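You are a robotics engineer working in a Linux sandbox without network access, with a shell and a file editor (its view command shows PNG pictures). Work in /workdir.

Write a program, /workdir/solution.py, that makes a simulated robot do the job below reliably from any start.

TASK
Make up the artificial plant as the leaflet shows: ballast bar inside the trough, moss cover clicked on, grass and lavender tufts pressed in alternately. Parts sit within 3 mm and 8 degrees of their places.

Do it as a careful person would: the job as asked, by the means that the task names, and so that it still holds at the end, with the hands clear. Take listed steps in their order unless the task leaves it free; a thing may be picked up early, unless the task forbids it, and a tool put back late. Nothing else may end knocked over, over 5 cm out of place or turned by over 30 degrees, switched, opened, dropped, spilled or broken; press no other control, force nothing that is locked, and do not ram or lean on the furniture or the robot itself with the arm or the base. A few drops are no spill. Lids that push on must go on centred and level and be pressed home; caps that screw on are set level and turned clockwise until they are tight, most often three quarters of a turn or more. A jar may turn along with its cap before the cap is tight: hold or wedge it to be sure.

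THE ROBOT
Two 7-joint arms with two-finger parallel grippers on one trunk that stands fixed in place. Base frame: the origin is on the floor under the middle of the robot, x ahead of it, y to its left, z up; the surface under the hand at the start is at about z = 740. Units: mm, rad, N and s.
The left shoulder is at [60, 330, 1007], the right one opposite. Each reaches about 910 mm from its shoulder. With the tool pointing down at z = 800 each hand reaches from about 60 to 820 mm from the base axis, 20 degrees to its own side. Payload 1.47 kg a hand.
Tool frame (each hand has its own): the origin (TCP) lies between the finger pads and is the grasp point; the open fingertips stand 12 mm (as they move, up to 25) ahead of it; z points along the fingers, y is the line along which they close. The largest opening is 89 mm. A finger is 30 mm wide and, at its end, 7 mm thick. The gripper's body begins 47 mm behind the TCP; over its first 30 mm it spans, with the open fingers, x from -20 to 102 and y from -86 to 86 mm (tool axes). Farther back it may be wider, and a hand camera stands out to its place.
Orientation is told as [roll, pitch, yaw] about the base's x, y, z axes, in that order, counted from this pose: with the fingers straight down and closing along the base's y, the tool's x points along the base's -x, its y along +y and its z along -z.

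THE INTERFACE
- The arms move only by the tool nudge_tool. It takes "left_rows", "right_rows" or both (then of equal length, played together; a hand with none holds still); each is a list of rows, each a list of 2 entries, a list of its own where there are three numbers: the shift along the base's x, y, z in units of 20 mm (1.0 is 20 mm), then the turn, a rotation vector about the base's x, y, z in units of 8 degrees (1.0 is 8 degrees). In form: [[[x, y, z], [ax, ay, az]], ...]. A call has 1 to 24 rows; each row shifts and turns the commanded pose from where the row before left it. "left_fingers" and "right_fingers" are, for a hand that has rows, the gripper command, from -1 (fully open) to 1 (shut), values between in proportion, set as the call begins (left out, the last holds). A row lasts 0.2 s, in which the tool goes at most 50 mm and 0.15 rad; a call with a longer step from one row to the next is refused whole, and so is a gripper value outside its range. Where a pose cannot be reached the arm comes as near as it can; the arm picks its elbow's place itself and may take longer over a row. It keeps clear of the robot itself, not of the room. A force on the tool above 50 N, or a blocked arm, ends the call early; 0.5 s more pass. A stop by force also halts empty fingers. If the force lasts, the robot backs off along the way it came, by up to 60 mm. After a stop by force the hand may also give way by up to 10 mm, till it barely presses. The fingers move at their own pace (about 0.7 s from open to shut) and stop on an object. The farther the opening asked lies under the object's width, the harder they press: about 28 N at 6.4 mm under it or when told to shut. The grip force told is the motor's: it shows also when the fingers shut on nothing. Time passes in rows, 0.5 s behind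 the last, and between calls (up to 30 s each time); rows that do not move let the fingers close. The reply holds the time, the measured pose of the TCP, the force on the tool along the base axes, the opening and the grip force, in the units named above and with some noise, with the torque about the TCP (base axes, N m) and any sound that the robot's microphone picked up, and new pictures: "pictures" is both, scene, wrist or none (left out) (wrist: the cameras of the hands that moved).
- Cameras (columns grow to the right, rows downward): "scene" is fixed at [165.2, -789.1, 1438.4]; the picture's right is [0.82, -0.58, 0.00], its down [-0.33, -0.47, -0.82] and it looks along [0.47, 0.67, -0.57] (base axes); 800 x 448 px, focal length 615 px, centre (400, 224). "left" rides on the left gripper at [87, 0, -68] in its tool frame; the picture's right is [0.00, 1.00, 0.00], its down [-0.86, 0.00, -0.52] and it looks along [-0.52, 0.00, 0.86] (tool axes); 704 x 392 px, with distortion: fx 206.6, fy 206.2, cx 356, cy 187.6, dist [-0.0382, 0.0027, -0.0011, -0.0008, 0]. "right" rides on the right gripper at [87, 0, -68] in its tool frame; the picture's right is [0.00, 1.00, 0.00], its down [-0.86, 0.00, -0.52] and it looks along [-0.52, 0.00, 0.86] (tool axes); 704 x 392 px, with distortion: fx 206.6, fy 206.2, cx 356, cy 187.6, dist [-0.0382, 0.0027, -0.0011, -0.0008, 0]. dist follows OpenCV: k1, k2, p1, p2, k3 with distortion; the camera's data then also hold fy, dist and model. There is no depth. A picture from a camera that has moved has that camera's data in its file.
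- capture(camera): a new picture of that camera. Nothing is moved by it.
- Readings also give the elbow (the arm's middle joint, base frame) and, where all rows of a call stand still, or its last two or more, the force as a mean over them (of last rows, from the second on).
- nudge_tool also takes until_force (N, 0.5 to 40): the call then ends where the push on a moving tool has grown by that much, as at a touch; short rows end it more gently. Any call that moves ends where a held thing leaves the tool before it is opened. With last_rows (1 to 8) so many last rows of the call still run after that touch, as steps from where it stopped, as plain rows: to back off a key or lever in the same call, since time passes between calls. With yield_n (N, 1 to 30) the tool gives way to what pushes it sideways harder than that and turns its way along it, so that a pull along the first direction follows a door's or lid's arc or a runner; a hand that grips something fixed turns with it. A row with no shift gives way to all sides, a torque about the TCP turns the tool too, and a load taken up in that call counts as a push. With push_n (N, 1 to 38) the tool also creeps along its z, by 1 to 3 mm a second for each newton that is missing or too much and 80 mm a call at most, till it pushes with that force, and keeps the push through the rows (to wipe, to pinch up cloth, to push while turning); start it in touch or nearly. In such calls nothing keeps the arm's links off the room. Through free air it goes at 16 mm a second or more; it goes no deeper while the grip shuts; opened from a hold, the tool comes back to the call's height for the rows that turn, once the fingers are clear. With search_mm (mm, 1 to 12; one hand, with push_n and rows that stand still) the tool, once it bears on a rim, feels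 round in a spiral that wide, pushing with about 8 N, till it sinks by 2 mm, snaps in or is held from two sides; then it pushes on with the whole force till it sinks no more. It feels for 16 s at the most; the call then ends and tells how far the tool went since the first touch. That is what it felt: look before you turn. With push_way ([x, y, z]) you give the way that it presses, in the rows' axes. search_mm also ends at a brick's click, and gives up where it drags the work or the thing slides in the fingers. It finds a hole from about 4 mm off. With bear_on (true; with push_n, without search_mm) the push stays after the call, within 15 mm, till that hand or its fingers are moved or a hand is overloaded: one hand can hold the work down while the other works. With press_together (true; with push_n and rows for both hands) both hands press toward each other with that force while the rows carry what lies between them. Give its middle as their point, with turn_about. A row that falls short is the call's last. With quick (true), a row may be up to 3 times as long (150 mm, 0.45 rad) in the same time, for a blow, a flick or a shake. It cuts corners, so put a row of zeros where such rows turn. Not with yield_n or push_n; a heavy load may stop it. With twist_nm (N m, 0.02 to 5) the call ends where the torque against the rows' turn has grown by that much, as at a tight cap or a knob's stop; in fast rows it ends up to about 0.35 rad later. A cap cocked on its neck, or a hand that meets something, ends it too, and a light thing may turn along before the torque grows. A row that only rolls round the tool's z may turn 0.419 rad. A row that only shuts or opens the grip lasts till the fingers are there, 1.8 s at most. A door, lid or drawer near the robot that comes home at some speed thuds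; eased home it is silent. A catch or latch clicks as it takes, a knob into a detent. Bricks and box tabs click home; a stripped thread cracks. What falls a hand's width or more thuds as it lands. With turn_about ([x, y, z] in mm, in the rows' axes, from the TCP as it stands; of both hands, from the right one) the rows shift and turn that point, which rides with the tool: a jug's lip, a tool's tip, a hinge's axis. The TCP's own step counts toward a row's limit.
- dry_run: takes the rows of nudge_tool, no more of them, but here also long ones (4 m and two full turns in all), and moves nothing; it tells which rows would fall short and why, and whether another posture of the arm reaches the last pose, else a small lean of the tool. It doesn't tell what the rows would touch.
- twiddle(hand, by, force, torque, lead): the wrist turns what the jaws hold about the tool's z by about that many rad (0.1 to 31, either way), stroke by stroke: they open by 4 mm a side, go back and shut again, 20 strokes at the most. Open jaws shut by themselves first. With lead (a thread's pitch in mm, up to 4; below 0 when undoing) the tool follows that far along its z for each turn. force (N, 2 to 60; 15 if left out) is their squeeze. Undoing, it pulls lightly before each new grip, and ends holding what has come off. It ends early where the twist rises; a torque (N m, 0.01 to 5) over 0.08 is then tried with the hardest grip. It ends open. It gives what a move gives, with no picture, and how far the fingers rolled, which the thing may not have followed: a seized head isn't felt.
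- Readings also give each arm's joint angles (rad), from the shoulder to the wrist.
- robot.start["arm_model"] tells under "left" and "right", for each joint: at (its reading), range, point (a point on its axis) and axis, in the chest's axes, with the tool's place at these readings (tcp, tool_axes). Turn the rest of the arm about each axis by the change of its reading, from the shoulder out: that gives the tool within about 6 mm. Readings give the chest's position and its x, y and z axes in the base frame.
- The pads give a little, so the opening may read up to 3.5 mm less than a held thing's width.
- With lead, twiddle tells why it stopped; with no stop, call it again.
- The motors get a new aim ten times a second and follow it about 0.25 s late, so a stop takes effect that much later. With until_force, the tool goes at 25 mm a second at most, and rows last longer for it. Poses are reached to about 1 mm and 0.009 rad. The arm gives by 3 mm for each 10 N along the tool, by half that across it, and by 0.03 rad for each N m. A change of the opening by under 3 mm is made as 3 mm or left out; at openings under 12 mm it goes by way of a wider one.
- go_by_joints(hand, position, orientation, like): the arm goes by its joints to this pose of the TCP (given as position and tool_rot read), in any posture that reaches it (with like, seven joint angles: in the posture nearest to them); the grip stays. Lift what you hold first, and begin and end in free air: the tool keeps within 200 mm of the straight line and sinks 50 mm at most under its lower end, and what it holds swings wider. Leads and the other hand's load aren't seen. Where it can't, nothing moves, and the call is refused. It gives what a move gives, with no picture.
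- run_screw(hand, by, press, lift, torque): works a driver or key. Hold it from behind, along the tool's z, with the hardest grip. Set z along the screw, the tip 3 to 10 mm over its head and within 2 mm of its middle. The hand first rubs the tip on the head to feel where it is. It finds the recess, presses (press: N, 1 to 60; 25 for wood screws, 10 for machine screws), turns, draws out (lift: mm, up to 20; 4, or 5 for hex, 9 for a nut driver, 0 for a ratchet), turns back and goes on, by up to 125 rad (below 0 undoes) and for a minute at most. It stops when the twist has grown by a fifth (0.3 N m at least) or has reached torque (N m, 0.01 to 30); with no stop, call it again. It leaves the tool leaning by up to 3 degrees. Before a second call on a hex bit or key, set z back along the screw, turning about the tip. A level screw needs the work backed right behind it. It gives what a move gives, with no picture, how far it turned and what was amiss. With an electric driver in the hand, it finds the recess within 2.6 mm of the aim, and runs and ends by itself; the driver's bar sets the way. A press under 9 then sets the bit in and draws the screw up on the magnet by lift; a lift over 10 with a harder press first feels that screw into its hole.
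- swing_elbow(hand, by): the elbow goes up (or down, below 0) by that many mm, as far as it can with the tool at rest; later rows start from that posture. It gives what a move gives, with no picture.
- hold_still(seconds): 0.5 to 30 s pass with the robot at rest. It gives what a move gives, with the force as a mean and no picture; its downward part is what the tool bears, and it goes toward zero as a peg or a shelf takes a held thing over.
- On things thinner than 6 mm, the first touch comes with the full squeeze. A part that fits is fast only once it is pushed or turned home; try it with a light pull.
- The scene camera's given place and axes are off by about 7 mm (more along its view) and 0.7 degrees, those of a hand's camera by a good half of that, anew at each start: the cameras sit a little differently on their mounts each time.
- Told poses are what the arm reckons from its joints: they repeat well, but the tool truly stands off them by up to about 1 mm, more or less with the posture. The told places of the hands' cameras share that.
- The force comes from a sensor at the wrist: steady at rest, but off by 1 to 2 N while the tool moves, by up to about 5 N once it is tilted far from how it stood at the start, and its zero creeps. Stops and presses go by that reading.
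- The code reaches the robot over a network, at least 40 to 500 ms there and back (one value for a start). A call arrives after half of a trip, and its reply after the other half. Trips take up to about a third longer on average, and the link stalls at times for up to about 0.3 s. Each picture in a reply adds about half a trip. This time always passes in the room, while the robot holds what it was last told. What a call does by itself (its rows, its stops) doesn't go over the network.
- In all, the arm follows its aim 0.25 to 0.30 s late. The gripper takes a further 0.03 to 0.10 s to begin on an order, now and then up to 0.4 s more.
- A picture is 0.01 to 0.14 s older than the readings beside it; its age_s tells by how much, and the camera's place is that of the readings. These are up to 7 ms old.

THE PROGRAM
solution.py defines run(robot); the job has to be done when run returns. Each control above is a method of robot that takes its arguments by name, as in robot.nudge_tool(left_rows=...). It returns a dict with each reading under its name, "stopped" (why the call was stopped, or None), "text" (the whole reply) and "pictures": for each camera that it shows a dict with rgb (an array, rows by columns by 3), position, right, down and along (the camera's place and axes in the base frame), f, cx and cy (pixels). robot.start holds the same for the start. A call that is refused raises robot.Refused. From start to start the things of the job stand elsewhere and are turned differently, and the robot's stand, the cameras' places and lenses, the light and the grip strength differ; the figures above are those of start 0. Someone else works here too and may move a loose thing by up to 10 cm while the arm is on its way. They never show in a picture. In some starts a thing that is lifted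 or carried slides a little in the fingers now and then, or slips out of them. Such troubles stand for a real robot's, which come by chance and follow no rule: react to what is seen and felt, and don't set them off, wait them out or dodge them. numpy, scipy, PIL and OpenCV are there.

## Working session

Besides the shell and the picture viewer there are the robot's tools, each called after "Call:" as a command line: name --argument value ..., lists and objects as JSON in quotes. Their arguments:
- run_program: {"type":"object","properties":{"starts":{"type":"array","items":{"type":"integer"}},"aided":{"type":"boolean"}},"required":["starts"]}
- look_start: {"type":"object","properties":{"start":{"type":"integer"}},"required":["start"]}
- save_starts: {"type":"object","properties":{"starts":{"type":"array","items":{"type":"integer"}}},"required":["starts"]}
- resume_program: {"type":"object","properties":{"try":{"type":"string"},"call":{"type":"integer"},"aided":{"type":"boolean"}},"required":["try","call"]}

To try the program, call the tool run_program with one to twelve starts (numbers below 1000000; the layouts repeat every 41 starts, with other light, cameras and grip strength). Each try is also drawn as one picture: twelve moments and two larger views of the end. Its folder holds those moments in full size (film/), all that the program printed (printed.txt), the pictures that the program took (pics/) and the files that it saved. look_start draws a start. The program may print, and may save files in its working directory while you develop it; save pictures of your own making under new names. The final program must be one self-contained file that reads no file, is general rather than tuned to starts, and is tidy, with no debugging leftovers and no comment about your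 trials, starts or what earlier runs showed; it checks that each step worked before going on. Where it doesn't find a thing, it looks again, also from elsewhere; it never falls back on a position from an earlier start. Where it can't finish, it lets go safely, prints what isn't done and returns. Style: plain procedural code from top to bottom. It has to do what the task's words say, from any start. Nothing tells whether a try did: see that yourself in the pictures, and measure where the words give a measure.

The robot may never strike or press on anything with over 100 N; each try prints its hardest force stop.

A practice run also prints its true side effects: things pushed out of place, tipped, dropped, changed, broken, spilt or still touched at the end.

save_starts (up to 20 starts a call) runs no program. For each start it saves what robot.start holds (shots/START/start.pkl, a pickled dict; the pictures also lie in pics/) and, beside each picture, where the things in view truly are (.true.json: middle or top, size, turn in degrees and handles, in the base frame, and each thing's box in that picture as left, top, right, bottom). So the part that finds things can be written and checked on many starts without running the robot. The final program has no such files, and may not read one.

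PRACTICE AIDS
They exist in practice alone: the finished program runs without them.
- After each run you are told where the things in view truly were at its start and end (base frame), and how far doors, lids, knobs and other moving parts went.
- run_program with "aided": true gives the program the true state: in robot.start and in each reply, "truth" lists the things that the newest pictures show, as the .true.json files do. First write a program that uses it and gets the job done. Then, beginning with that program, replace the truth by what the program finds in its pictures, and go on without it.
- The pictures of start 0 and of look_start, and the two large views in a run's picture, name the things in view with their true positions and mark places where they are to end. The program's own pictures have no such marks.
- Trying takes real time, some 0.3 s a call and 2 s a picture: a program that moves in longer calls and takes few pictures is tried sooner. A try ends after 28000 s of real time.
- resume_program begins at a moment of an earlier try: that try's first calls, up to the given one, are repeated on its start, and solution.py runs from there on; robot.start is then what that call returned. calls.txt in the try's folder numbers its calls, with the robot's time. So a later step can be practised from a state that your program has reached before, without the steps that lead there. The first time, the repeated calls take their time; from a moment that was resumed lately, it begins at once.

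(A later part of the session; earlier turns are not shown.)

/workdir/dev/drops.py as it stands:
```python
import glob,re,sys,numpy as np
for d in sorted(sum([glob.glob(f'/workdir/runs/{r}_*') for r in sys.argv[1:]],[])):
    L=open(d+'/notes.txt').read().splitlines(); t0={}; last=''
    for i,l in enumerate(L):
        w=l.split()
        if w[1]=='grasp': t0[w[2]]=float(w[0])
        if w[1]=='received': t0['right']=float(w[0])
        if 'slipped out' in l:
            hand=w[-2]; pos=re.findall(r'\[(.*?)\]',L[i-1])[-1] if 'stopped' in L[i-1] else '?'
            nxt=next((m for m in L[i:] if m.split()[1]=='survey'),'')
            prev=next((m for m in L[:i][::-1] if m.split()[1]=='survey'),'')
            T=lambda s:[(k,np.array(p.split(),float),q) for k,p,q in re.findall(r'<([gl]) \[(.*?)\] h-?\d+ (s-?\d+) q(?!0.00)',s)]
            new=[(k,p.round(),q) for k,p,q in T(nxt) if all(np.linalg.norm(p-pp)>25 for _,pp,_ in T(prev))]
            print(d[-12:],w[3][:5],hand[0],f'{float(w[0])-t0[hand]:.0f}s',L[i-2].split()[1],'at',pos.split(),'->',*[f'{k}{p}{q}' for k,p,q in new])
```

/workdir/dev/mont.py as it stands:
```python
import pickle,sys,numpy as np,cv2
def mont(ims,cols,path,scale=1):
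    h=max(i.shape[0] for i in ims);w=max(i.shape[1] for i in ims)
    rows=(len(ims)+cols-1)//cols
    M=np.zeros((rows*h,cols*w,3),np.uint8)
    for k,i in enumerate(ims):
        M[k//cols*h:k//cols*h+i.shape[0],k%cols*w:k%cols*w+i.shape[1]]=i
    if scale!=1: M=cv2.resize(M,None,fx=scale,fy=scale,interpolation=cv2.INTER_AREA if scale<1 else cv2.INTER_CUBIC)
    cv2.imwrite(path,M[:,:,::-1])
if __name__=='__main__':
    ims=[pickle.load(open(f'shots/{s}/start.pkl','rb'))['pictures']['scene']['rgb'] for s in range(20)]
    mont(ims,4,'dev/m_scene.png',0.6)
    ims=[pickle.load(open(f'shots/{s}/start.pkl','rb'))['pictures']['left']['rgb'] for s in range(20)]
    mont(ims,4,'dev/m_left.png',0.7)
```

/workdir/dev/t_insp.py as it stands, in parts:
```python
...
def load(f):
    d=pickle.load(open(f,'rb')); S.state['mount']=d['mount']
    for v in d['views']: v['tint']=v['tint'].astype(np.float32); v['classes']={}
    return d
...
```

Call:
run_program --starts '[175,176,177,178,179,180,181,182,183,184,185,186]'

```text
start 175: the program ran to its end; ended at 1166 s after 596 calls; force stops 0; side effects: none; picture: runs/038_start175/film.png
truly, at the start (base frame, mm): plant trough middle [477.0, 91.0, 765.0], turned 168.0 degrees; ballast bar middle [564.0, -327.0, 754.0], turned -172.0 degrees; moss cover middle [529.0, -200.0, 748.0], turned -178.0 degrees; grass tuft middle [702.0, 140.0, 753.0], turned 68.0 degrees; lavender tuft middle [630.0, -38.0, 753.0], turned -38.0 degrees; grass tuft middle [727.0, 311.0, 760.0], turned 96.0 degrees; lavender tuft middle [586.0, 260.0, 763.0], turned -98.0 degrees; grass tuft middle [470.0, -36.0, 753.0], turned -107.0 degrees; lavender tuft middle [477.0, 382.0, 753.0], turned 110.0 degrees; grass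 tuft middle [392.0, 176.0, 753.0], turned 89.0 degrees; tuft rack middle [660.0, 321.0, 748.0], turned -104.0 degrees
truly, at the end (base frame, mm): plant trough middle [543.0, -301.0, 765.0], turned 150.0 degrees; moss cover middle [543.0, -301.0, 791.0], turned -30.0 degrees; grass tuft middle [577.0, -321.0, 832.0], turned -133.0 degrees; lavender tuft middle [476.0, -262.0, 832.0], turned -164.0 degrees; grass tuft middle [509.0, -282.0, 832.0], turned -104.0 degrees; lavender tuft middle [611.0, -340.0, 832.0], turned -117.0 degrees; grass tuft middle [644.0, -360.0, 832.0], turned -138.0 degrees; lavender tuft middle [543.0, -301.0, 832.0], turned -112.0 degrees; grass tuft middle [442.0, -243.0, 832.0], turned -78.0 degrees; tuft rack middle [660.0, 321.0, 748.0], turned -104.0 degrees
The plant is made up.

start 176: the program ran to its end; ended at 1073 s after 615 calls; force stops 0; side effects: none; picture: runs/038_start176/film.png
truly, at the start (base frame, mm): plant trough middle [601.0, -91.0, 765.0], turned -19.0 degrees; ballast bar middle [558.0, -372.0, 754.0], turned -17.0 degrees; moss cover middle [534.0, -276.0, 748.0], turned -1.0 degrees; grass tuft middle [551.0, 110.0, 753.0], turned 115.0 degrees; lavender tuft middle [596.0, 296.0, 760.0], turned 54.0 degrees; grass tuft middle [705.0, 141.0, 753.0], turned -162.0 degrees; lavender tuft middle [419.0, 55.0, 753.0], turned -139.0 degrees; grass tuft middle [728.0, 372.0, 753.0], turned -116.0 degrees; lavender tuft middle [392.0, 216.0, 753.0], turned -159.0 degrees; grass tuft middle [447.0, 329.0, 758.0], turned -95.0 degrees; tuft rack middle [536.0, 267.0, 748.0], turned -83.0 degrees
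truly, at the end (base frame, mm): plant trough middle [542.0, -279.0, 765.0], turned -30.0 degrees; moss cover middle [542.0, -279.0, 791.0], turned -30.0 degrees; grass tuft middle [643.0, -337.0, 832.0], turned 105.0 degrees; lavender tuft middle [474.0, -240.0, 832.0], turned -135.0 degrees; grass tuft middle [576.0, -299.0, 832.0], turned -104.0 degrees; lavender tuft middle [610.0, -318.0, 832.0], turned -164.0 degrees; grass tuft middle [508.0, -260.0, 832.0], turned -104.0 degrees; lavender tuft middle [542.0, -279.0, 832.0], turned -104.0 degrees; grass tuft middle [440.0, -221.0, 832.0], turned -121.0 degrees
Setback: the fingers did not shut on the cover.
The plant is made up.

start 177: the program ran to its end; ended at 1171 s after 674 calls; force stops 0; side effects: none; picture: runs/038_start177/film.png
truly, at the start (base frame, mm): plant trough middle [610.0, -80.0, 765.0], turned -90.0 degrees; ballast bar middle [680.0, -451.0, 754.0], turned 174.0 degrees; moss cover middle [546.0, -345.0, 748.0], turned 180.0 degrees; grass tuft middle [421.0, 275.0, 753.0], turned 153.0 degrees; lavender tuft middle [723.0, 17.0, 753.0], turned 74.0 degrees; grass tuft middle [401.0, 10.0, 753.0], turned -172.0 degrees; lavender tuft middle [717.0, -109.0, 753.0], turned 17.0 degrees; grass tuft middle [657.0, 164.0, 753.0], turned 52.0 degrees; lavender tuft middle [536.0, 33.0, 753.0], turned 5.0 degrees; grass tuft middle [410.0, 92.0, 761.0], turned -79.0 degrees; tuft rack middle [475.0, 110.0, 748.0], turned -92.0 degrees
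truly, at the end (base frame, mm): plant trough middle [560.0, -341.0, 765.0], turned -90.0 degrees; moss cover middle [560.0, -341.0, 791.0], turned -90.0 degrees; grass tuft middle [560.0, -302.0, 832.0], turned 2.0 degrees; lavender tuft middle [560.0, -419.0, 832.0], turned -134.0 degrees; grass tuft middle [560.0, -380.0, 832.0], turned 139.0 degrees; lavender tuft middle [560.0, -341.0, 832.0], turned 160.0 degrees; grass tuft middle [560.0, -458.0, 832.0], turned 180.0 degrees; lavender tuft middle [560.0, -263.0, 832.0], turned 24.0 degrees; grass tuft middle [560.0, -224.0, 832.0], turned -19.0 degrees
Setback: the fingers did not shut on the cover.
The plant is made up.

start 178: the program ran to its end; ended at 1274 s after 669 calls; force stops 0; side effects: none; picture: runs/038_start178/film.png
truly, at the start (base frame, mm): plant trough middle [610.0, -124.0, 765.0], turned -171.0 degrees; ballast bar middle [560.0, -479.0, 754.0], turned 100.0 degrees; moss cover middle [569.0, -290.0, 748.0], turned 9.0 degrees; grass tuft middle [626.0, 279.0, 790.0], turned 90.0 degrees; lavender tuft middle [434.0, 113.0, 753.0], turned -115.0 degrees; grass tuft middle [542.0, 322.0, 753.0], turned -29.0 degrees; lavender tuft middle [541.0, 3.0, 753.0], turned -13.0 degrees; grass tuft middle [723.0, 271.0, 753.0], turned -100.0 degrees; lavender tuft middle [676.0, 357.0, 753.0], turned -66.0 degrees; grass tuft middle [745.0, 62.0, 753.0], turned -155.0 degrees
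truly, at the end (base frame, mm): plant trough middle [542.0, -219.0, 765.0], turned -150.0 degrees; moss cover middle [542.0, -219.0, 791.0], turned 30.0 degrees; grass tuft middle [644.0, -161.0, 832.0], turned -11.0 degrees; lavender tuft middle [542.0, -219.0, 832.0], turned -46.0 degrees; grass tuft middle [576.0, -200.0, 832.0], turned -29.0 degrees; lavender tuft middle [474.0, -257.0, 832.0], turned -54.0 degrees; grass tuft middle [440.0, -277.0, 832.0], turned -44.0 degrees; lavender tuft middle [610.0, -181.0, 832.0], turned -44.0 degrees; grass tuft middle [508.0, -238.0, 832.0], turned -39.0 degrees
truly, parts that move: light switch rocker turns from -7 (shut) to 7 (open) degrees: 7 at the start, 7 to 7 on the way, 7 at the end
Setback: the fingers did not shut on the grass.
Setback: no lavender tuft is to be seen.
The plant is made up.

start 179: the program ran to its end; ended at 1842 s after 937 calls; force stops 0; side effects: none; picture: runs/038_start179/film.png
truly, at the start (base frame, mm): plant trough middle [560.0, -30.0, 765.0], turned -90.0 degrees; ballast bar middle [512.0, -363.0, 754.0], turned -30.0 degrees; moss cover middle [536.0, -233.0, 748.0], turned -3.0 degrees; grass tuft middle [677.0, 405.0, 753.0], turned -109.0 degrees; lavender tuft middle [463.0, 63.0, 753.0], turned 117.0 degrees; grass tuft middle [458.0, -84.0, 753.0], turned 87.0 degrees; lavender tuft middle [677.0, -22.0, 753.0], turned -166.0 degrees; grass tuft middle [621.0, 297.0, 753.0], turned -53.0 degrees; lavender tuft middle [488.0, 273.0, 760.0], turned -124.0 degrees; grass tuft middle [705.0, 103.0, 753.0], turned -71.0 degrees; tuft rack middle [550.0, 245.0, 748.0], turned -90.0 degrees
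truly, at the end (base frame, mm): plant trough middle [603.0, -362.0, 765.0], turned -90.0 degrees; moss cover middle [603.0, -362.0, 791.0], turned -90.0 degrees; grass tuft middle [603.0, -401.0, 832.0], turned 166.0 degrees; lavender tuft middle [603.0, -362.0, 832.0], turned -102.0 degrees; grass tuft middle [603.0, -479.0, 832.0], turned -177.0 degrees; lavender tuft middle [603.0, -284.0, 832.0], turned 165.0 degrees; grass tuft middle [603.0, -245.0, 832.0], turned 103.0 degrees; lavender tuft middle [603.0, -440.0, 832.0], turned 136.0 degrees; grass tuft middle [603.0, -323.0, 832.0], turned -15.0 degrees; tuft rack middle [554.0, 245.0, 748.0], turned -91.0 degrees
Setback: the bar slipped out of the right hand.
Setback: the grass slipped out of the left hand.
Setback: the lavender slipped out of the left hand.
Setback: the lavender slipped out of the right hand.
Setback: the lavender slipped out of the right hand.
The plant is made up.

start 180: the program ran to its end; ended at 1559 s after 902 calls; force stops 0; side effects: none; picture: runs/038_start180/film.png
truly, at the start (base frame, mm): plant trough middle [511.0, 68.0, 765.0], turned 23.0 degrees; ballast bar middle [673.0, -321.0, 754.0], turned -74.0 degrees; moss cover middle [464.0, -127.0, 748.0], turned 176.0 degrees; grass tuft middle [716.0, 140.0, 753.0], turned 10.0 degrees; lavender tuft middle [660.0, 513.0, 753.0], turned 142.0 degrees; grass tuft middle [713.0, 324.0, 753.0], turned -81.0 degrees; lavender tuft middle [697.0, -78.0, 753.0], turned -33.0 degrees; grass tuft middle [490.0, 404.0, 753.0], turned 180.0 degrees; lavender tuft middle [600.0, 477.0, 753.0], turned 28.0 degrees; grass tuft middle [788.0, 459.0, 753.0], turned -66.0 degrees; tuft rack middle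 [600.0, 345.0, 748.0], turned -90.0 degrees
truly, at the end (base frame, mm): plant trough middle [562.0, -280.0, 765.0], turned 0.0 degrees; moss cover middle [562.0, -280.0, 791.0], turned -180.0 degrees; grass tuft middle [445.0, -280.0, 832.0], turned -99.0 degrees; lavender tuft middle [484.0, -280.0, 832.0], turned -109.0 degrees; grass tuft middle [601.0, -280.0, 832.0], turned 40.0 degrees; lavender tuft middle [562.0, -280.0, 832.0], turned -78.0 degrees; grass tuft middle [523.0, -280.0, 832.0], turned -76.0 degrees; lavender tuft middle [640.0, -280.0, 832.0], turned -61.0 degrees; grass tuft middle [679.0, -280.0, 832.0], turned -105.0 degrees; tuft rack middle [600.0, 345.0, 748.0], turned -90.0 degrees
truly, parts that move: light switch rocker turns from -7 (shut) to 7 (open) degrees: 7 at the start, 7 to 7 on the way, 7 at the end
Setback: the tuft does not sit well in the right hand.
Setback: the grass slipped out of the right hand.
Setback: the tuft does not sit well in the right hand.
The plant is made up.

start 181: the program ran to its end; ended at 1267 s after 726 calls; force stops 0; side effects: none; picture: runs/038_start181/film.png
truly, at the start (base frame, mm): plant trough middle [531.0, -96.0, 765.0], turned -10.0 degrees; ballast bar middle [645.0, -397.0, 754.0], turned 40.0 degrees; moss cover middle [507.0, -210.0, 748.0], turned -175.0 degrees; grass tuft middle [504.0, 303.0, 753.0], turned 111.0 degrees; lavender tuft middle [759.0, 209.0, 753.0], turned -83.0 degrees; grass tuft middle [682.0, 10.0, 753.0], turned -103.0 degrees; lavender tuft middle [322.0, 77.0, 753.0], turned 115.0 degrees; grass tuft middle [672.0, 86.0, 753.0], turned 73.0 degrees; lavender tuft middle [342.0, 134.0, 753.0], turned 148.0 degrees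; grass tuft middle [669.0, 186.0, 753.0], turned -169.0 degrees; tuft rack middle [550.0, 145.0, 748.0], turned -90.0 degrees
truly, at the end (base frame, mm): plant trough middle [483.0, -319.0, 765.0], turned -60.0 degrees; moss cover middle [483.0, -319.0, 791.0], turned 120.0 degrees; grass tuft middle [541.0, -420.0, 832.0], turned -137.0 degrees; lavender tuft middle [522.0, -387.0, 832.0], turned -160.0 degrees; grass tuft middle [424.0, -218.0, 832.0], turned -162.0 degrees; lavender tuft middle [483.0, -319.0, 832.0], turned -135.0 degrees; grass tuft middle [463.0, -285.0, 832.0], turned -123.0 degrees; lavender tuft middle [444.0, -251.0, 832.0], turned -167.0 degrees; grass tuft middle [502.0, -353.0, 832.0], turned -105.0 degrees; tuft rack middle [550.0, 145.0, 748.0], turned -90.0 degrees
truly, parts that move: light switch rocker turns from -7 (shut) to 7 (open) degrees: 7 at the start, 7 to 7 on the way, 7 at the end
Setback: the grass slipped out of the left hand.
Setback: the lavender slipped out of the left hand.
The plant is made up.

start 182: the program ran to its end; ended at 1176 s after 688 calls; force stops 0; side effects: none; picture: runs/038_start182/film.png
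truly, at the start (base frame, mm): plant trough middle [681.0, 178.0, 765.0], turned -89.0 degrees; ballast bar middle [715.0, -411.0, 754.0], turned 129.0 degrees; moss cover middle [453.0, -35.0, 748.0], turned 16.0 degrees; grass tuft middle [351.0, 121.0, 753.0], turned -84.0 degrees; lavender tuft middle [576.0, 223.0, 790.0], turned 137.0 degrees; grass tuft middle [427.0, 91.0, 753.0], turned 173.0 degrees; lavender tuft middle [696.0, -132.0, 753.0], turned -15.0 degrees; grass tuft middle [362.0, 216.0, 753.0], turned 32.0 degrees; lavender tuft middle [520.0, 310.0, 762.0], turned 172.0 degrees; grass tuft middle [480.0, 207.0, 753.0], turned -5.0 degrees; tuft rack middle [550.0, 195.0, 748.0], turned -90.0 degrees; leaflet middle [849.0, -53.0, 873.0], turned -87.0 degrees
truly, at the end (base frame, mm): plant trough middle [542.0, -320.0, 765.0], turned -30.0 degrees; moss cover middle [542.0, -320.0, 791.0], turned -30.0 degrees; grass tuft middle [643.0, -378.0, 832.0], turned -145.0 degrees; lavender tuft middle [474.0, -281.0, 832.0], turned 18.0 degrees; grass tuft middle [576.0, -339.0, 832.0], turned -131.0 degrees; lavender tuft middle [542.0, -320.0, 832.0], turned -135.0 degrees; grass tuft middle [508.0, -300.0, 832.0], turned -128.0 degrees; lavender tuft middle [610.0, -358.0, 832.0], turned -141.0 degrees; grass tuft middle [440.0, -261.0, 832.0], turned -76.0 degrees; tuft rack middle [550.0, 195.0, 748.0], turned -90.0 degrees
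The plant is made up.

start 183: the program ran to its end; ended at 1373 s after 846 calls; force stops 0; side effects: none; picture: runs/038_start183/film.png
truly, at the start (base frame, mm): plant trough middle [579.0, 113.0, 765.0], turned 166.0 degrees; ballast bar middle [693.0, -247.0, 754.0], turned -7.0 degrees; moss cover middle [607.0, -68.0, 748.0], turned 16.0 degrees; grass tuft middle [439.0, 285.0, 753.0], turned -48.0 degrees; lavender tuft middle [725.0, 260.0, 760.0], turned 93.0 degrees; grass tuft middle [439.0, 454.0, 753.0], turned 106.0 degrees; lavender tuft middle [814.0, 400.0, 753.0], turned -94.0 degrees; grass tuft middle [627.0, 540.0, 753.0], turned 11.0 degrees; lavender tuft middle [590.0, 298.0, 761.0], turned -86.0 degrees; grass tuft middle [772.0, 177.0, 753.0], turned 146.0 degrees; tuft rack middle [650.0, 345.0, 748.0], turned -90.0 degrees
truly, at the end (base frame, mm): plant trough middle [562.0, -220.0, 765.0], turned -180.0 degrees; moss cover middle [562.0, -220.0, 791.0], turned -180.0 degrees; grass tuft middle [679.0, -220.0, 832.0], turned -75.0 degrees; lavender tuft middle [562.0, -220.0, 832.0], turned -82.0 degrees; grass tuft middle [445.0, -220.0, 832.0], turned 63.0 degrees; lavender tuft middle [484.0, -220.0, 832.0], turned 167.0 degrees; grass tuft middle [601.0, -220.0, 832.0], turned -77.0 degrees; lavender tuft middle [640.0, -220.0, 832.0], turned -71.0 degrees; grass tuft middle [523.0, -220.0, 832.0], turned 165.0 degrees; tuft rack middle [650.0, 345.0, 748.0], turned -90.0 degrees
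Setback: the grass slipped out of the left hand.
Setback: the tuft does not sit well in the right hand.
Setback: the grass slipped out of the left hand.
Setback: the lavender slipped out of the left hand.
The plant is made up.

start 184: the program ran to its end; ended at 1113 s after 654 calls; force stops 0; side effects: none; picture: runs/038_start184/film.png
truly, at the start (base frame, mm): plant trough middle [406.0, -121.0, 765.0], turned -150.0 degrees; ballast bar middle [424.0, -526.0, 754.0], turned 51.0 degrees; moss cover middle [535.0, -271.0, 748.0], turned -179.0 degrees; grass tuft middle [713.0, -5.0, 753.0], turned 11.0 degrees; lavender tuft middle [635.0, -19.0, 753.0], turned -23.0 degrees; grass tuft middle [396.0, 75.0, 753.0], turned -134.0 degrees; lavender tuft middle [651.0, -157.0, 753.0], turned -98.0 degrees; grass tuft middle [747.0, 165.0, 753.0], turned 5.0 degrees; lavender tuft middle [342.0, 223.0, 753.0], turned -98.0 degrees; grass tuft middle [471.0, 54.0, 753.0], turned 0.0 degrees; tuft rack middle [550.0, 145.0, 748.0], turned -90.0 degrees
truly, at the end (base frame, mm): plant trough middle [442.0, -360.0, 765.0], turned -91.0 degrees; moss cover middle [442.0, -360.0, 791.0], turned -91.0 degrees; grass tuft middle [443.0, -243.0, 832.0], turned -17.0 degrees; lavender tuft middle [441.0, -438.0, 832.0], turned -169.0 degrees; grass tuft middle [442.0, -399.0, 832.0], turned 166.0 degrees; lavender tuft middle [443.0, -282.0, 832.0], turned -15.0 degrees; grass tuft middle [441.0, -477.0, 832.0], turned -164.0 degrees; lavender tuft middle [442.0, -360.0, 832.0], turned -141.0 degrees; grass tuft middle [442.0, -321.0, 832.0], turned 7.0 degrees; tuft rack middle [550.0, 145.0, 748.0], turned -90.0 degrees
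The plant is made up.

start 185: the program ran to its end; ended at 1131 s after 680 calls; force stops 0; side effects: none; picture: runs/038_start185/film.png
truly, at the start (base frame, mm): plant trough middle [457.0, -152.0, 765.0], turned -35.0 degrees; ballast bar middle [555.0, -473.0, 754.0], turned -138.0 degrees; moss cover middle [563.0, -327.0, 748.0], turned 3.0 degrees; grass tuft middle [643.0, -88.0, 753.0], turned -178.0 degrees; lavender tuft middle [545.0, 340.0, 753.0], turned -6.0 degrees; grass tuft middle [408.0, 27.0, 753.0], turned -144.0 degrees; lavender tuft middle [705.0, 111.0, 753.0], turned 168.0 degrees; grass tuft middle [674.0, -217.0, 753.0], turned -55.0 degrees; lavender tuft middle [647.0, 241.0, 753.0], turned -49.0 degrees; grass tuft middle [694.0, -7.0, 753.0], turned -139.0 degrees; tuft rack middle [550.0, 145.0, 748.0], turned -90.0 degrees
truly, at the end (base frame, mm): plant trough middle [484.0, -320.0, 765.0], turned -60.0 degrees; moss cover middle [484.0, -320.0, 791.0], turned 120.0 degrees; grass tuft middle [464.0, -286.0, 832.0], turned -41.0 degrees; lavender tuft middle [445.0, -252.0, 832.0], turned -135.0 degrees; grass tuft middle [542.0, -421.0, 832.0], turned -160.0 degrees; lavender tuft middle [484.0, -320.0, 832.0], turned 166.0 degrees; grass tuft middle [426.0, -218.0, 832.0], turned 165.0 degrees; lavender tuft middle [523.0, -388.0, 832.0], turned -161.0 degrees; grass tuft middle [503.0, -354.0, 832.0], turned -115.0 degrees; tuft rack middle [550.0, 145.0, 748.0], turned -90.0 degrees
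Setback: the grass slipped out of the left hand.
Setback: the left hand does not get to where it should be.
The plant is made up.

start 186: the program ran to its end; ended at 1206 s after 653 calls; force stops 0; side effects: none; picture: runs/038_start186/film.png
truly, at the start (base frame, mm): plant trough middle [565.0, 58.0, 765.0], turned -89.0 degrees; ballast bar middle [578.0, -336.0, 754.0], turned -17.0 degrees; moss cover middle [576.0, -181.0, 748.0], turned -14.0 degrees; grass tuft middle [317.0, 320.0, 753.0], turned -86.0 degrees; lavender tuft middle [450.0, 360.0, 753.0], turned -161.0 degrees; grass tuft middle [663.0, 530.0, 753.0], turned -94.0 degrees; lavender tuft middle [711.0, 380.0, 753.0], turned 84.0 degrees; grass tuft middle [442.0, 36.0, 753.0], turned 171.0 degrees; lavender tuft middle [664.0, 192.0, 753.0], turned -177.0 degrees; grass tuft middle [662.0, 19.0, 753.0], turned -145.0 degrees; tuft rack middle [550.0, 345.0, 748.0], turned -90.0 degrees; leaflet middle [855.0, 51.0, 873.0], turned -93.0 degrees
truly, at the end (base frame, mm): plant trough middle [584.0, -318.0, 765.0], turned -90.0 degrees; moss cover middle [584.0, -318.0, 791.0], turned -90.0 degrees; grass tuft middle [583.0, -201.0, 832.0], turned 45.0 degrees; lavender tuft middle [583.0, -240.0, 832.0], turned 11.0 degrees; grass tuft middle [584.0, -435.0, 832.0], turned -164.0 degrees; lavender tuft middle [584.0, -318.0, 832.0], turned 0.0 degrees; grass tuft middle [583.0, -279.0, 832.0], turned 29.0 degrees; lavender tuft middle [584.0, -396.0, 832.0], turned -166.0 degrees; grass tuft middle [584.0, -357.0, 832.0], turned -155.0 degrees; tuft rack middle [550.0, 345.0, 748.0], turned -90.0 degrees
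The plant is made up.
```

View /workdir/runs/038_start179/film.png

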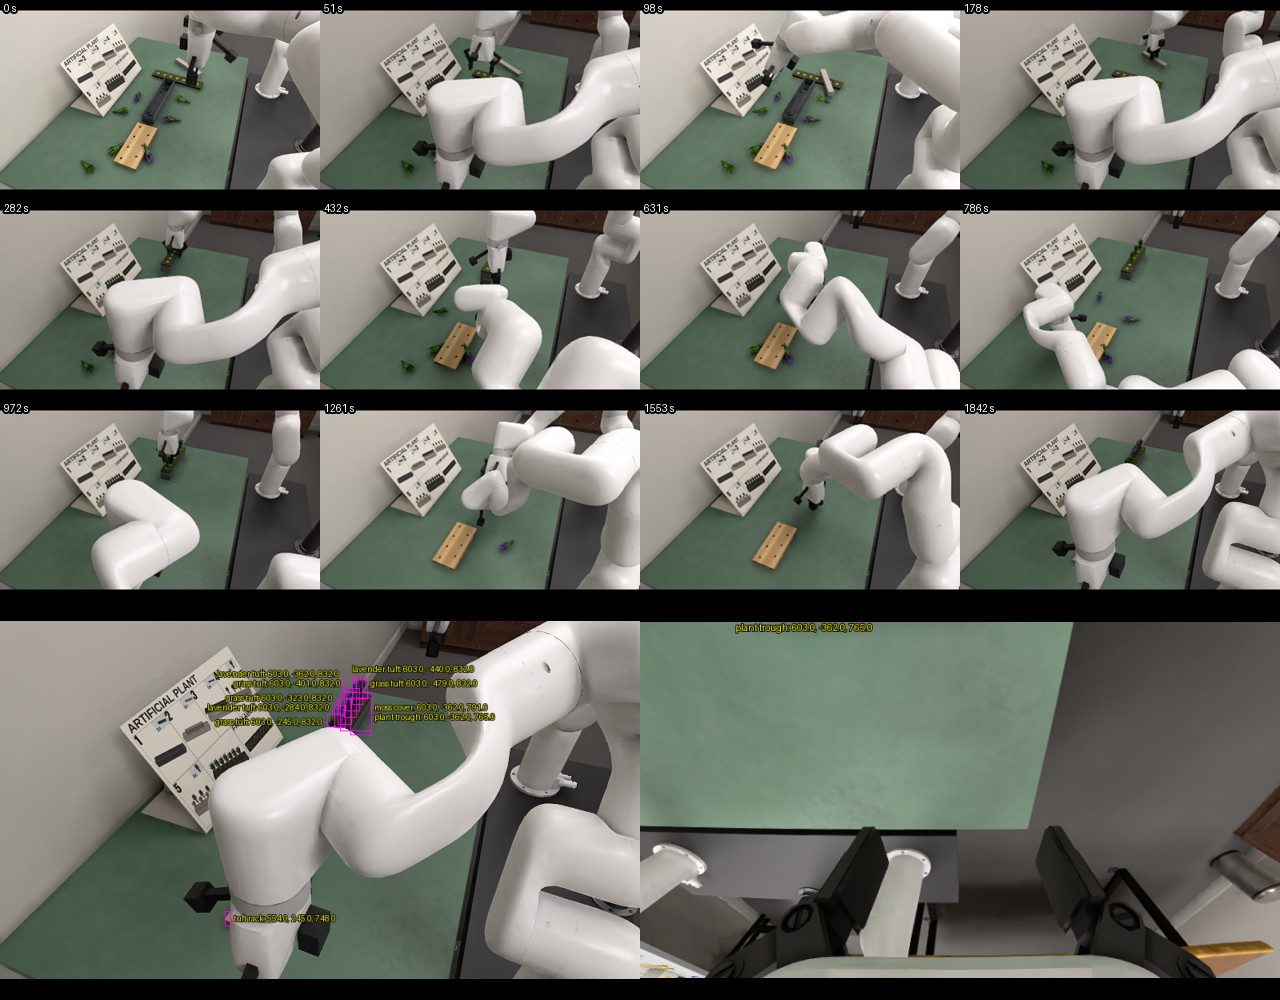

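```bash
cd /workdir; for r in 176 177 178 185; do echo == $r; grep -B5 -A4 "Setback" runs/038_start$r/notes.txt | cut -c1-420; done
```

```text
== 176
90 box <trough [601.4 -91.  790. ] h161.0> 1.00
90 measure right <trough [601.4 -91.  790. ] h161.0> 1.00 0.08 None None
93 box <cover [ 534.6 -276.   757. ] h178.4> 1.00
93 measure right <cover [ 534.7 -276.   757. ] h178.3> 1.00 0.63 [0, 1, 2, 3, 4, 5, 6] 0.05
103 grasp right cover 47.60 [ 0.11 -0.59 -0.85]
105 Setback: the fingers did not shut on the cover
140 box <cover [ 584.1 -193.6  757. ] h166.3> 1.00
140 box <trough [602.6 -90.4 790. ] h161.1> 0.96
140 box <rack [538.5 267.6 757. ] h96.9> 0.97
140 survey <leaflet [844.6 -32.  871.7] h90.0> <cover [ 584.1 -193.6  757. ] h166.3> <trough [602.6 -90.4 790. ] h161.1> <rack [538.5 267.6 757. ] h96.9> <l [422.1  55.8 752.1] h143 s11 q0.66> <l [394.2 216.  752.3] h109 s10 q0.61> <l [598.5 295.3 762.8] h-43 s-1 q0.51> <g [558.2 111.5 751.7] h-165 s10 q0.52> <g [708.7 134.4 752. ] h104 s10 q0.47> <g [735.1 366.3 752. ] h156 s10 q0.43> <g [453.2 326.1 761.3] h156 s-1
== 177
88 box <trough [608.5 -80.2 790. ] h89.9> 1.00
88 measure right <trough [608.5 -80.2 790. ] h89.9> 1.00 0.23 None None
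92 box <cover [ 544.9 -344.6  757. ] h-0.5> 1.00
92 measure right <cover [ 544.9 -344.7  757. ] h-0.5> 1.00 0.53 [0, 1, 2, 3, 4, 5, 6] 0.12
102 grasp right cover 47.70 [ 0.01 -0.25 -0.35]
104 Setback: the fingers did not shut on the cover
136 box <cover [ 531.7 -431.2  757. ] h-11.5> 0.84
136 box askew 0 <cover [ 530.8 -438.8  749.7] h-11.6> [-0.01 -0.08  1.  ] 0.83
136 box askew 20 <cover [ 530.9 -438.7  749.8] h-11.7> [-0.01 -0.08  1.  ] 0.84
136 box <trough [605.9 -79.8 790. ] h88.4> 0.80
== 178
359 examine <g [544.  326.2 753.5] h-130 s11 q1.25> <g [647.2 263.3 806.9] h142 s-18 q0.49> <l [672.4 355.3 751.9] h-164 s8 q0.43>
359 chosen <g [647.2 263.3 806.9] h142 s-18 q0.49> left True 0.93 34
372 rivals ('<g [630.1 286.1 806.6] h173 s-73 q0.42>', array([0.25])) ('<g [639.  316.7 775.5] h-128 s-7 q0.30>', array([0.22]))
372 examine <l [677.1 361.2 751.9] h-156 s10 q0.52> <g [548.6 326.6 752. ] h-125 s11 q0.52> <g [630.5 284.  813. ] h167 s-67 q0.92>
388 grasp left grass 0.00 [ 0.55 -0.63  0.07]
390 Setback: the fingers did not shut on the grass
425 box <planter [ 538.2 -219.7  799.5] h29.8> 0.91
425 box <rack [598.8 196.3 757. ] h89.8> 1.00
425 rivals ('<g [628.2 302.4 837. ] h-147 s-78 q0.24>', array([-0.01])) ('<g [636.7 322.3 804.1] h-110 s10 q0.01>', array([-0.05]))
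425 survey <leaflet [888.6 -84.  871.7] h90.0> <planter [ 538.6 -218.8  799.5] h29.8> <rack [598.8 196.3 757. ] h89.8> <g [544.9 327.5 751.7] h-130 s9 q0.51> <l [676.5 358.9 752.2] h-162 s10 q0.47> <l [432.1 115.3 751.9] h155 s11 q0.46> <l [538.6   3.5 752.2] h-101 s10 q0.45> <g [745.8  60.9 752. ] h110 s9 q0.36> <g [628.2 302.4 837. ] h-147 s-78 q0.24> <g [ 437.1 -277.   832. ] h0 s90 q0.00>
--
1062 alike 0.93
1074 feel [1.41 0.76 0.02] [1.63 1.45 0.76]
1076   pushed [1.91 1.37 9.46]
1078 press 17 ['heard: snap'] [ 543.7 -217.8  859.3] [-4.1, -1.3, 15.7]
1084 STEP plant (5,) 0
1084 Setback: no lavender tuft is to be seen
1120 box <planter [ 540.5 -219.5  799.5] h30.1> 0.84
1120 box <planter [ 540.6 -219.4  799.5] h30.1> 0.84
1120 box <planter [231.8 253.  799.5] h93.6> 0.09
1120 box <planter [ 199.  -213.3  799.5] h90.4> 0.56
== 185
388 STEP plant (4,) 0
388 chosen <g [644.2 -95.1 752.5] h90 s9 q0.62> left True 11.15 34
400 examine <g [644.1 -90.1 753.8] h91 s11 q1.55>
413 grasp left grass 14.00 [0.39 0.09 0.18]
418 stopped stopped in row 9 (left hand): the held thing left the tool; the commanded p 0.00 [599.4 -73.4 829.3]
418 Setback: the grass slipped out of the left hand
448 box <planter [ 482.5 -322.2  799.5] h120.5> 0.85
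448 box <planter [ 482.5 -322.3  799.5] h120.5> 0.85
448 box <planter [604.1 502.5 799.5] h180.0> 0.46
448 box <planter [715.7 619.1 799.5] h93.0> 0.34
--
456 check 6 False -1.00
456 chosen <g [595.6 -41.5 785.1] h-115 s-87 q0.38> left True 11.25 34
465 rivals ('<g [595.3 -38.2 786.1] h126 s-77 q0.44>', array([0.33])) ('<g [ 657.1 -198.   791.2] h106 s26 q0.24>', array([0.27]))
465 examine <g [594.8 -36.8 787.8] h106 s-85 q1.25>
477 grasp left grass 14.00 [-0.06 -0.75 -0.41]
490 Setback: the left hand does not get to where it should be
509 put down left <g [380.3  40.6 760.1] h-120 s-10 q1.25> -2.83
539 box <planter [ 482.3 -321.6  799.5] h120.2> 0.88
539 box <planter [ 482.3 -321.6  799.5] h120.3> 0.89
539 box <planter [617.2 502.8 799.5] h-180.0> 0.36
```

```bash
cd /workdir && cat dev/pics.py; grep -n "measure right <trough\|bar lowered\|bar seated" runs/038_start175/notes.txt; grep -h "bar seated\|bar lowered" runs/03[1238]_*/notes.txt | awk '{print $0}' | cut -c1-90 | sort -k2,3 | awk 'NR%8==0'; cat dev/x_bar.py
```

```text
import sys,glob,cv2,numpy as np
sys.path.insert(0,'dev')
from mont import mont
# usage: pics.py run cols scale t0 t1 [t0 t1 ...]
d=sys.argv[1]; fs=sorted(glob.glob(f"runs/{d}/pics/*.png"),key=lambda f:int(f.split("/")[-1].split("_")[0]))
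caps=[l for l in open(f'runs/{d}/calls.txt') if 'capture' in l]
fs=fs[len(fs)-len(caps):]
T=list(map(float,sys.argv[4:])); ims=[]
for l,f in zip(caps,fs):
    t=float(l.split()[1])
    if any(a<=t<=b for a,b in zip(T[::2],T[1::2])):
        im=cv2.imread(f)[:,:,::-1].copy(); cv2.putText(im,f'{l.strip()} {f.split("/")[-1]}',(5,20),0,0.6,(255,255,0),2); ims.append(im)
mont(ims,int(sys.argv[2]),'dev/a.png',float(sys.argv[3]))
15:53 measure right <trough [475.5  89.8 790. ] h167.6> 0.98 2.52 None None
22:87 bar lowered 0.50 [-0.1, 0.2, -2.2]
24:99 measure right <trough [475.7  89.3 790. ] h167.8> 1.00 1.06 None None
25:100 bar seated [-1.04 -0.97  0.  ] [0. 0. 0.] 1.00
28:103 measure right <trough [475.5  89.1 790. ] h167.9> 1.00 0.24 None None
195 bar lowered 0.00 [0.3, 0.1, -2.7]
72 bar lowered 0.60 [0.3, 0.1, -2.6]
75 bar lowered -0.20 [0.4, 0.1, -2.4]
78 bar lowered 0.80 [0.3, 0.2, -2.9]
84 bar lowered 1.10 [-0.3, -0.1, -2.6]
100 bar seated [-1.04 -0.97  0.  ] [0. 0. 0.] 1.00
157 bar seated [0.01 0.39 0.  ] [ 0.    0.   -0.06] 1.00
79 bar seated [-1.05  0.09  0.  ] [ 0.    0.   -0.52] 1.00
83 bar seated [ 1.02 -1.18  0.  ] [ 0.    0.   -0.18] 1.00
86 bar seated [-1.45 -1.51  0.  ] [ 0.    0.   -0.01] 1.00
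92 bar seated [ 0.15 -0.3   0.  ] [0.   0.   0.75] 1.00

def run(robot):
    begin(robot)
    planter = state["things"]["planter"] = dict(kind='planter', origin=np.array([660.0, -300.5, 799.5]), axes=frame(UP, level(90 * DEG)))
    park("left")
    for number in (3, 1, 5):
        for z in (905, 925):
            axes = hand_down(0.0, 20 * DEG)
            look_from("right", at_height(on(planter, SOCKETS[number]), z) - axes @ CAMERA, axes)
            print(number, [(t["name"], t["centre"], t["yaw"], t["tilt"]) for t in robot.capture(camera="right")["truth"] if "tuft" not in t["name"]])
```

```bash
cd /workdir && python3 dev/pics.py 038_start175 2 1.0 52 54 78 82 98 101 && grep -n "" runs/038_start175/notes.txt | sed -n 14,26p | cut -c1-200
```

```text
14:53 box <trough [475.5  89.8 790. ] h167.6> 0.98
15:53 measure right <trough [475.5  89.8 790. ] h167.6> 0.98 2.52 None None
16:58 box <bar [ 561.8 -327.   768. ] h8.2> 1.00
17:58 measure right <bar [ 561.8 -327.   768. ] h8.2> 1.00 3.08 None None
18:69 grasp right bar 30.00 [ 0.27  0.83 -0.93]
19:72 bar end -0.62 [-100.42    0.     18.  ]
20:79 trough aside [ 0.43 -1.01  0.  ] 1.89 1.00
21:79 bar end -1.75 [-100.42    0.     18.  ]
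22:87 bar lowered 0.50 [-0.1, 0.2, -2.2]
23:99 box <trough [475.7  89.3 790. ] h167.8> 1.00
24:99 measure right <trough [475.7  89.3 790. ] h167.8> 1.00 1.06 None None
25:100 bar seated [-1.04 -0.97  0.  ] [0. 0. 0.] 1.00
26:100 STEP click_cover_on () 0
```

View /workdir/dev/a.png

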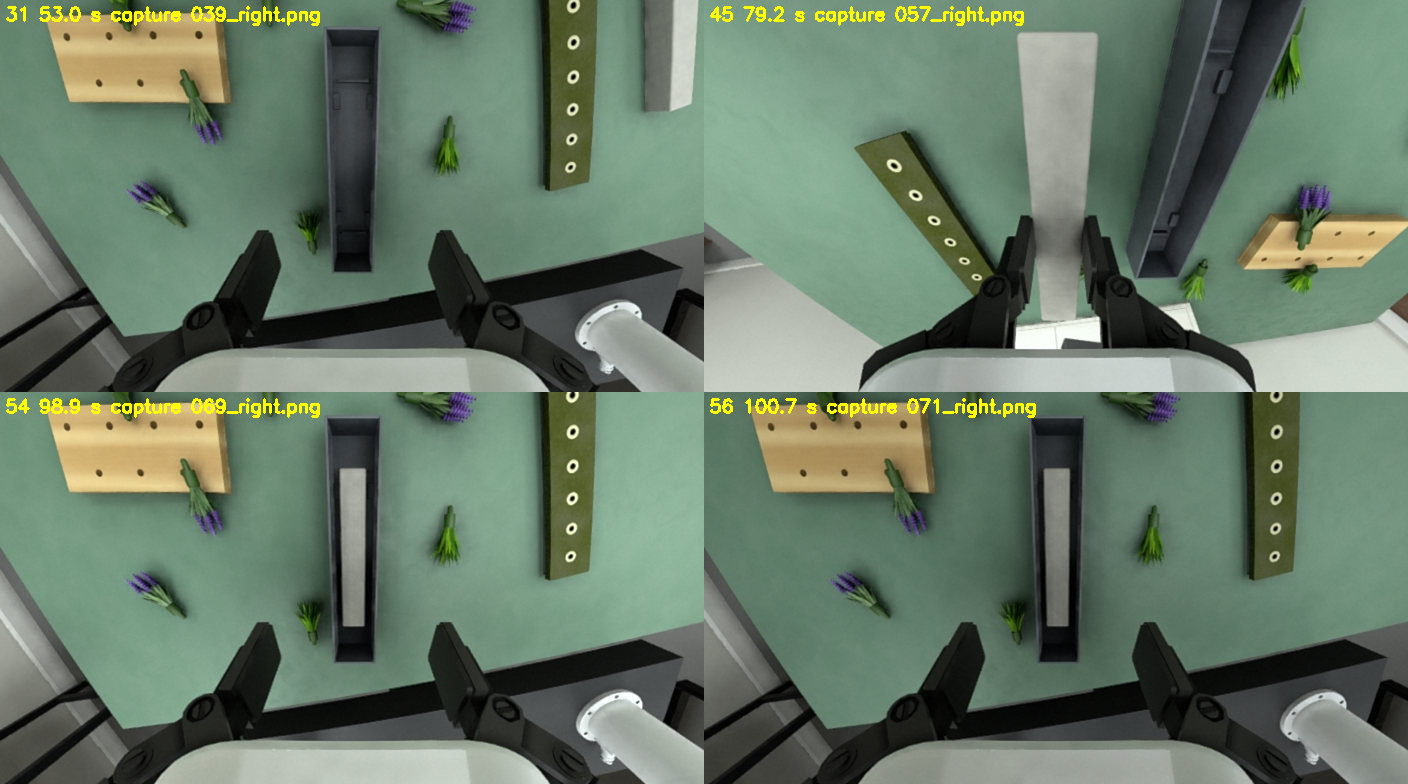

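```bash
cd /workdir && cat runs/0{24,29,31,32,33,38}_*/printed.txt | grep -i "setback\|not done" | sed 's/grass\|lavender/T/g' | sort | uniq -c | sort -rn; ls -d runs/0{24,29,31,32,33,38}_* | wc -l; grep -l "bar does not lie" runs/*/printed.txt; python3 dev/drops.py 038 2>&1 | tail -20
```

```text
     31 Setback: the T slipped out of the right hand.
     29 Setback: the T slipped out of the left hand.
     28 Setback: the bar has shifted in the fingers.
     18 Setback: the tuft does not sit well in the right hand.
     13 Setback: no T tuft is to be seen.
     12 Setback: the fingers did not shut on the T.
      8 Setback: the bar slipped out of the right hand.
      4 Setback: the fingers did not shut on the cover.
      4 Setback: the cover slipped out of the right hand.
      3 Not done: the bar, the cover and the tufts.
      2 Setback: the fingers did not shut on the bar.
      2 Setback: the cover has shifted in the fingers.
      2 Setback: something is in the way of the fingers at the T.
      1 Setback: there is no room for the hands to meet.
      1 Setback: the trough has been moved.
      1 Setback: the socket is out of reach.
      1 Setback: the right hand did not get hold of the tuft.
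      1 Setback: the planter slipped out of the right hand.
      1 Setback: the left hand does not get to where it should be.
      1 Setback: the T tuft is not where it was.
      1 Setback: the T does not snap in.
      1 Setback: the T does not find its seat.
      1 Setback: something is in the way of the fingers at the cover.
      1 Setback: something is in the way of the fingers at the bar.
      1 Not done: the T tuft of socket 6.
68
038_start179 bar r 6s bar at ['470.5', '-182.5', '857.6'] ->
038_start179 grass l 5s grasp at ['680.3', '359.1', '829.3'] -> g[677. 325. 752.]s9
038_start179 laven l 8s grasp at ['463.', '43.5', '838.3'] -> l[357. 172. 752.]s10
038_start179 laven r 41s inspect at ['532.1', '-281.6', '965.1'] -> l[ 528. -289.  752.]s10
038_start179 laven r 27s received at ['472.8', '3.3', '955.3'] -> l[463. -16. 752.]s10
038_start180 grass r 10s received at ['475.7', '0.3', '929.5'] -> g[538.   8. 752.]s9 l[656. 469. 812.]s24
038_start181 grass l 5s grasp at ['652.4', '146.8', '823.7'] -> g[672. 138. 752.]s9
038_start181 laven l 3s grasp at ['298.1', '64.6', '794.2'] ->
038_start183 grass l 9s grasp at ['540.9', '67.5', '840.'] -> g[ 392. -144.  752.]s10
038_start183 grass l 8s grasp at ['459.1', '158.6', '838.8'] -> g[493.  56. 752.]s11
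038_start183 laven l 5s grasp at ['522.7', '68.2', '838.6'] -> l[ 422. -182.  752.]s10
038_start185 grass l 5s grasp at ['599.4', '-73.4', '829.3'] -> g[596. -42. 785.]s-87
```

```bash
cd /workdir && for f in $(grep -l "bar slipped" runs/*/printed.txt); do d=$(dirname $f); [ -f $d/notes.txt ] && echo $d $(grep -h "grasp [a-z]* bar\|bar slipped\|bar seated" $d/notes.txt | awk '{ if ($2=="grasp") printf "%s:grasp %s | ", $1,$5; else if ($2=="Setback:") printf "%s:SLIP | ", $1; else printf "%s:seated %s | ", $1, $NF}'); done; grep -h "grasp [a-z]* bar" runs/0[23]*/notes.txt | awk '{print $5}' | sort | uniq -c; python3 - <<'EOF'
import json,glob
j=json.load(open(glob.glob('/workdir/shots/*/pics/*scene.true.json')[0]))
for t in (j if isinstance(j,list) else j.get('things',j)): print(t)
EOF
```

```text
runs/027_start119 81:grasp 30.00 | 83:SLIP | 149:grasp 30.00 | 228:grasp 30.00 | 230:SLIP | 293:grasp 30.00 | 317:seated 1.00 |
runs/029_start129 56:grasp 30.00 | 57:SLIP | 110:grasp 0.00 | 161:grasp 30.00 | 181:seated 1.00 |
runs/029_start130 64:grasp 30.00 | 66:SLIP | 124:grasp 30.00 | 146:seated 1.00 |
runs/029_start135 98:grasp 30.00 | 168:grasp 30.00 | 181:SLIP | 232:grasp 30.00 | 303:grasp 30.00 | 420:grasp 30.00 |
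runs/031_start145 62:grasp 30.00 | 141:grasp 30.00 | 148:SLIP | 202:grasp 27.90 | 276:grasp 27.90 | 357:grasp 27.90 | 385:seated 1.00 |
runs/032_start154 66:grasp 30.00 | 149:grasp 30.00 | 153:SLIP | 204:grasp 30.00 | 230:seated 1.00 |
runs/032_start157 58:grasp 30.00 | 63:SLIP | 118:grasp 30.00 | 144:seated 1.00 |
runs/033_start165 66:grasp 30.00 | 70:SLIP | 129:grasp 30.00 | 152:seated 1.00 |
runs/038_start179 69:grasp 30.00 | 75:SLIP | 137:grasp 30.00 | 176:grasp 30.00 | 208:seated 1.00 |
      1 0.00
      1 19.90
      1 20.00
      3 27.90
     15 29.90
    111 30.00
     13 30.10
      1 30.50
{'name': 'plant trough', 'centre': [619.0, 26.0, 765.0], 'size': [292.0, 58.0, 50.0], 'yaw': -91.0, 'tilt': 0, 'foot_top_z': [740.0, 790.0], 'box': [388, 190, 451, 293]}
{'name': 'ballast bar', 'centre': [717.0, -388.0, 754.0], 'size': [200.0, 30.0, 28.0], 'yaw': 3.0, 'tilt': 0, 'foot_top_z': [740.0, 768.0], 'box': [487, 361, 608, 418]}
{'name': 'moss cover', 'centre': [427.0, -192.0, 748.0], 'size': [292.0, 58.0, 17.0], 'yaw': -49.0, 'tilt': 0, 'foot_top_z': [740.0, 757.0], 'box': [276, 289, 426, 384]}
{'name': 'grass tuft', 'centre': [833.0, 227.0, 753.0], 'size': [33.0, 33.0, 90.0], 'yaw': -27.0, 'tilt': 79, 'foot_top_z': [725.0, 782.0], 'box': [465, 174, 479, 190]}
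{'name': 'lavender tuft', 'centre': [461.0, 11.0, 753.0], 'size': [33.0, 33.0, 90.0], 'yaw': -80.0, 'tilt': 79, 'foot_top_z': [722.0, 784.0], 'box': [326, 250, 365, 267]}
{'name': 'grass tuft', 'centre': [497.0, 155.0, 753.0], 'size': [33.0, 33.0, 90.0], 'yaw': -91.0, 'tilt': 80, 'foot_top_z': [725.0, 781.0], 'box': [335, 207, 369, 223]}
{'name': 'lavender tuft', 'centre': [726.0, 475.0, 753.0], 'size': [33.0, 33.0, 90.0], 'yaw': 85.0, 'tilt': 79, 'foot_top_z': [722.0, 784.0], 'box': [394, 134, 422, 147]}
{'name': 'grass tuft', 'centre': [742.0, 176.0, 753.0], 'size': [33.0, 33.0, 90.0], 'yaw': -35.0, 'tilt': 79, 'foot_top_z': [722.0, 784.0], 'box': [437, 189, 453, 207]}
{'name': 'lavender tuft', 'centre': [731.0, 364.0, 753.0], 'size': [33.0, 33.0, 90.0], 'yaw': -9.0, 'tilt': 79, 'foot_top_z': [728.0, 779.0], 'box': [415, 154, 430, 169]}
{'name': 'grass tuft', 'centre': [528.0, 442.0, 753.0], 'size': [33.0, 33.0, 90.0], 'yaw': -42.0, 'tilt': 79, 'foot_top_z': [723.0, 783.0]}
{'name': 'tuft rack', 'centre': [600.0, 295.0, 748.0], 'size': [210.0, 96.0, 17.0], 'yaw': -90.0, 'tilt': 0, 'foot_top_z': [740.0, 757.0], 'box': [358, 156, 405, 208]}
```

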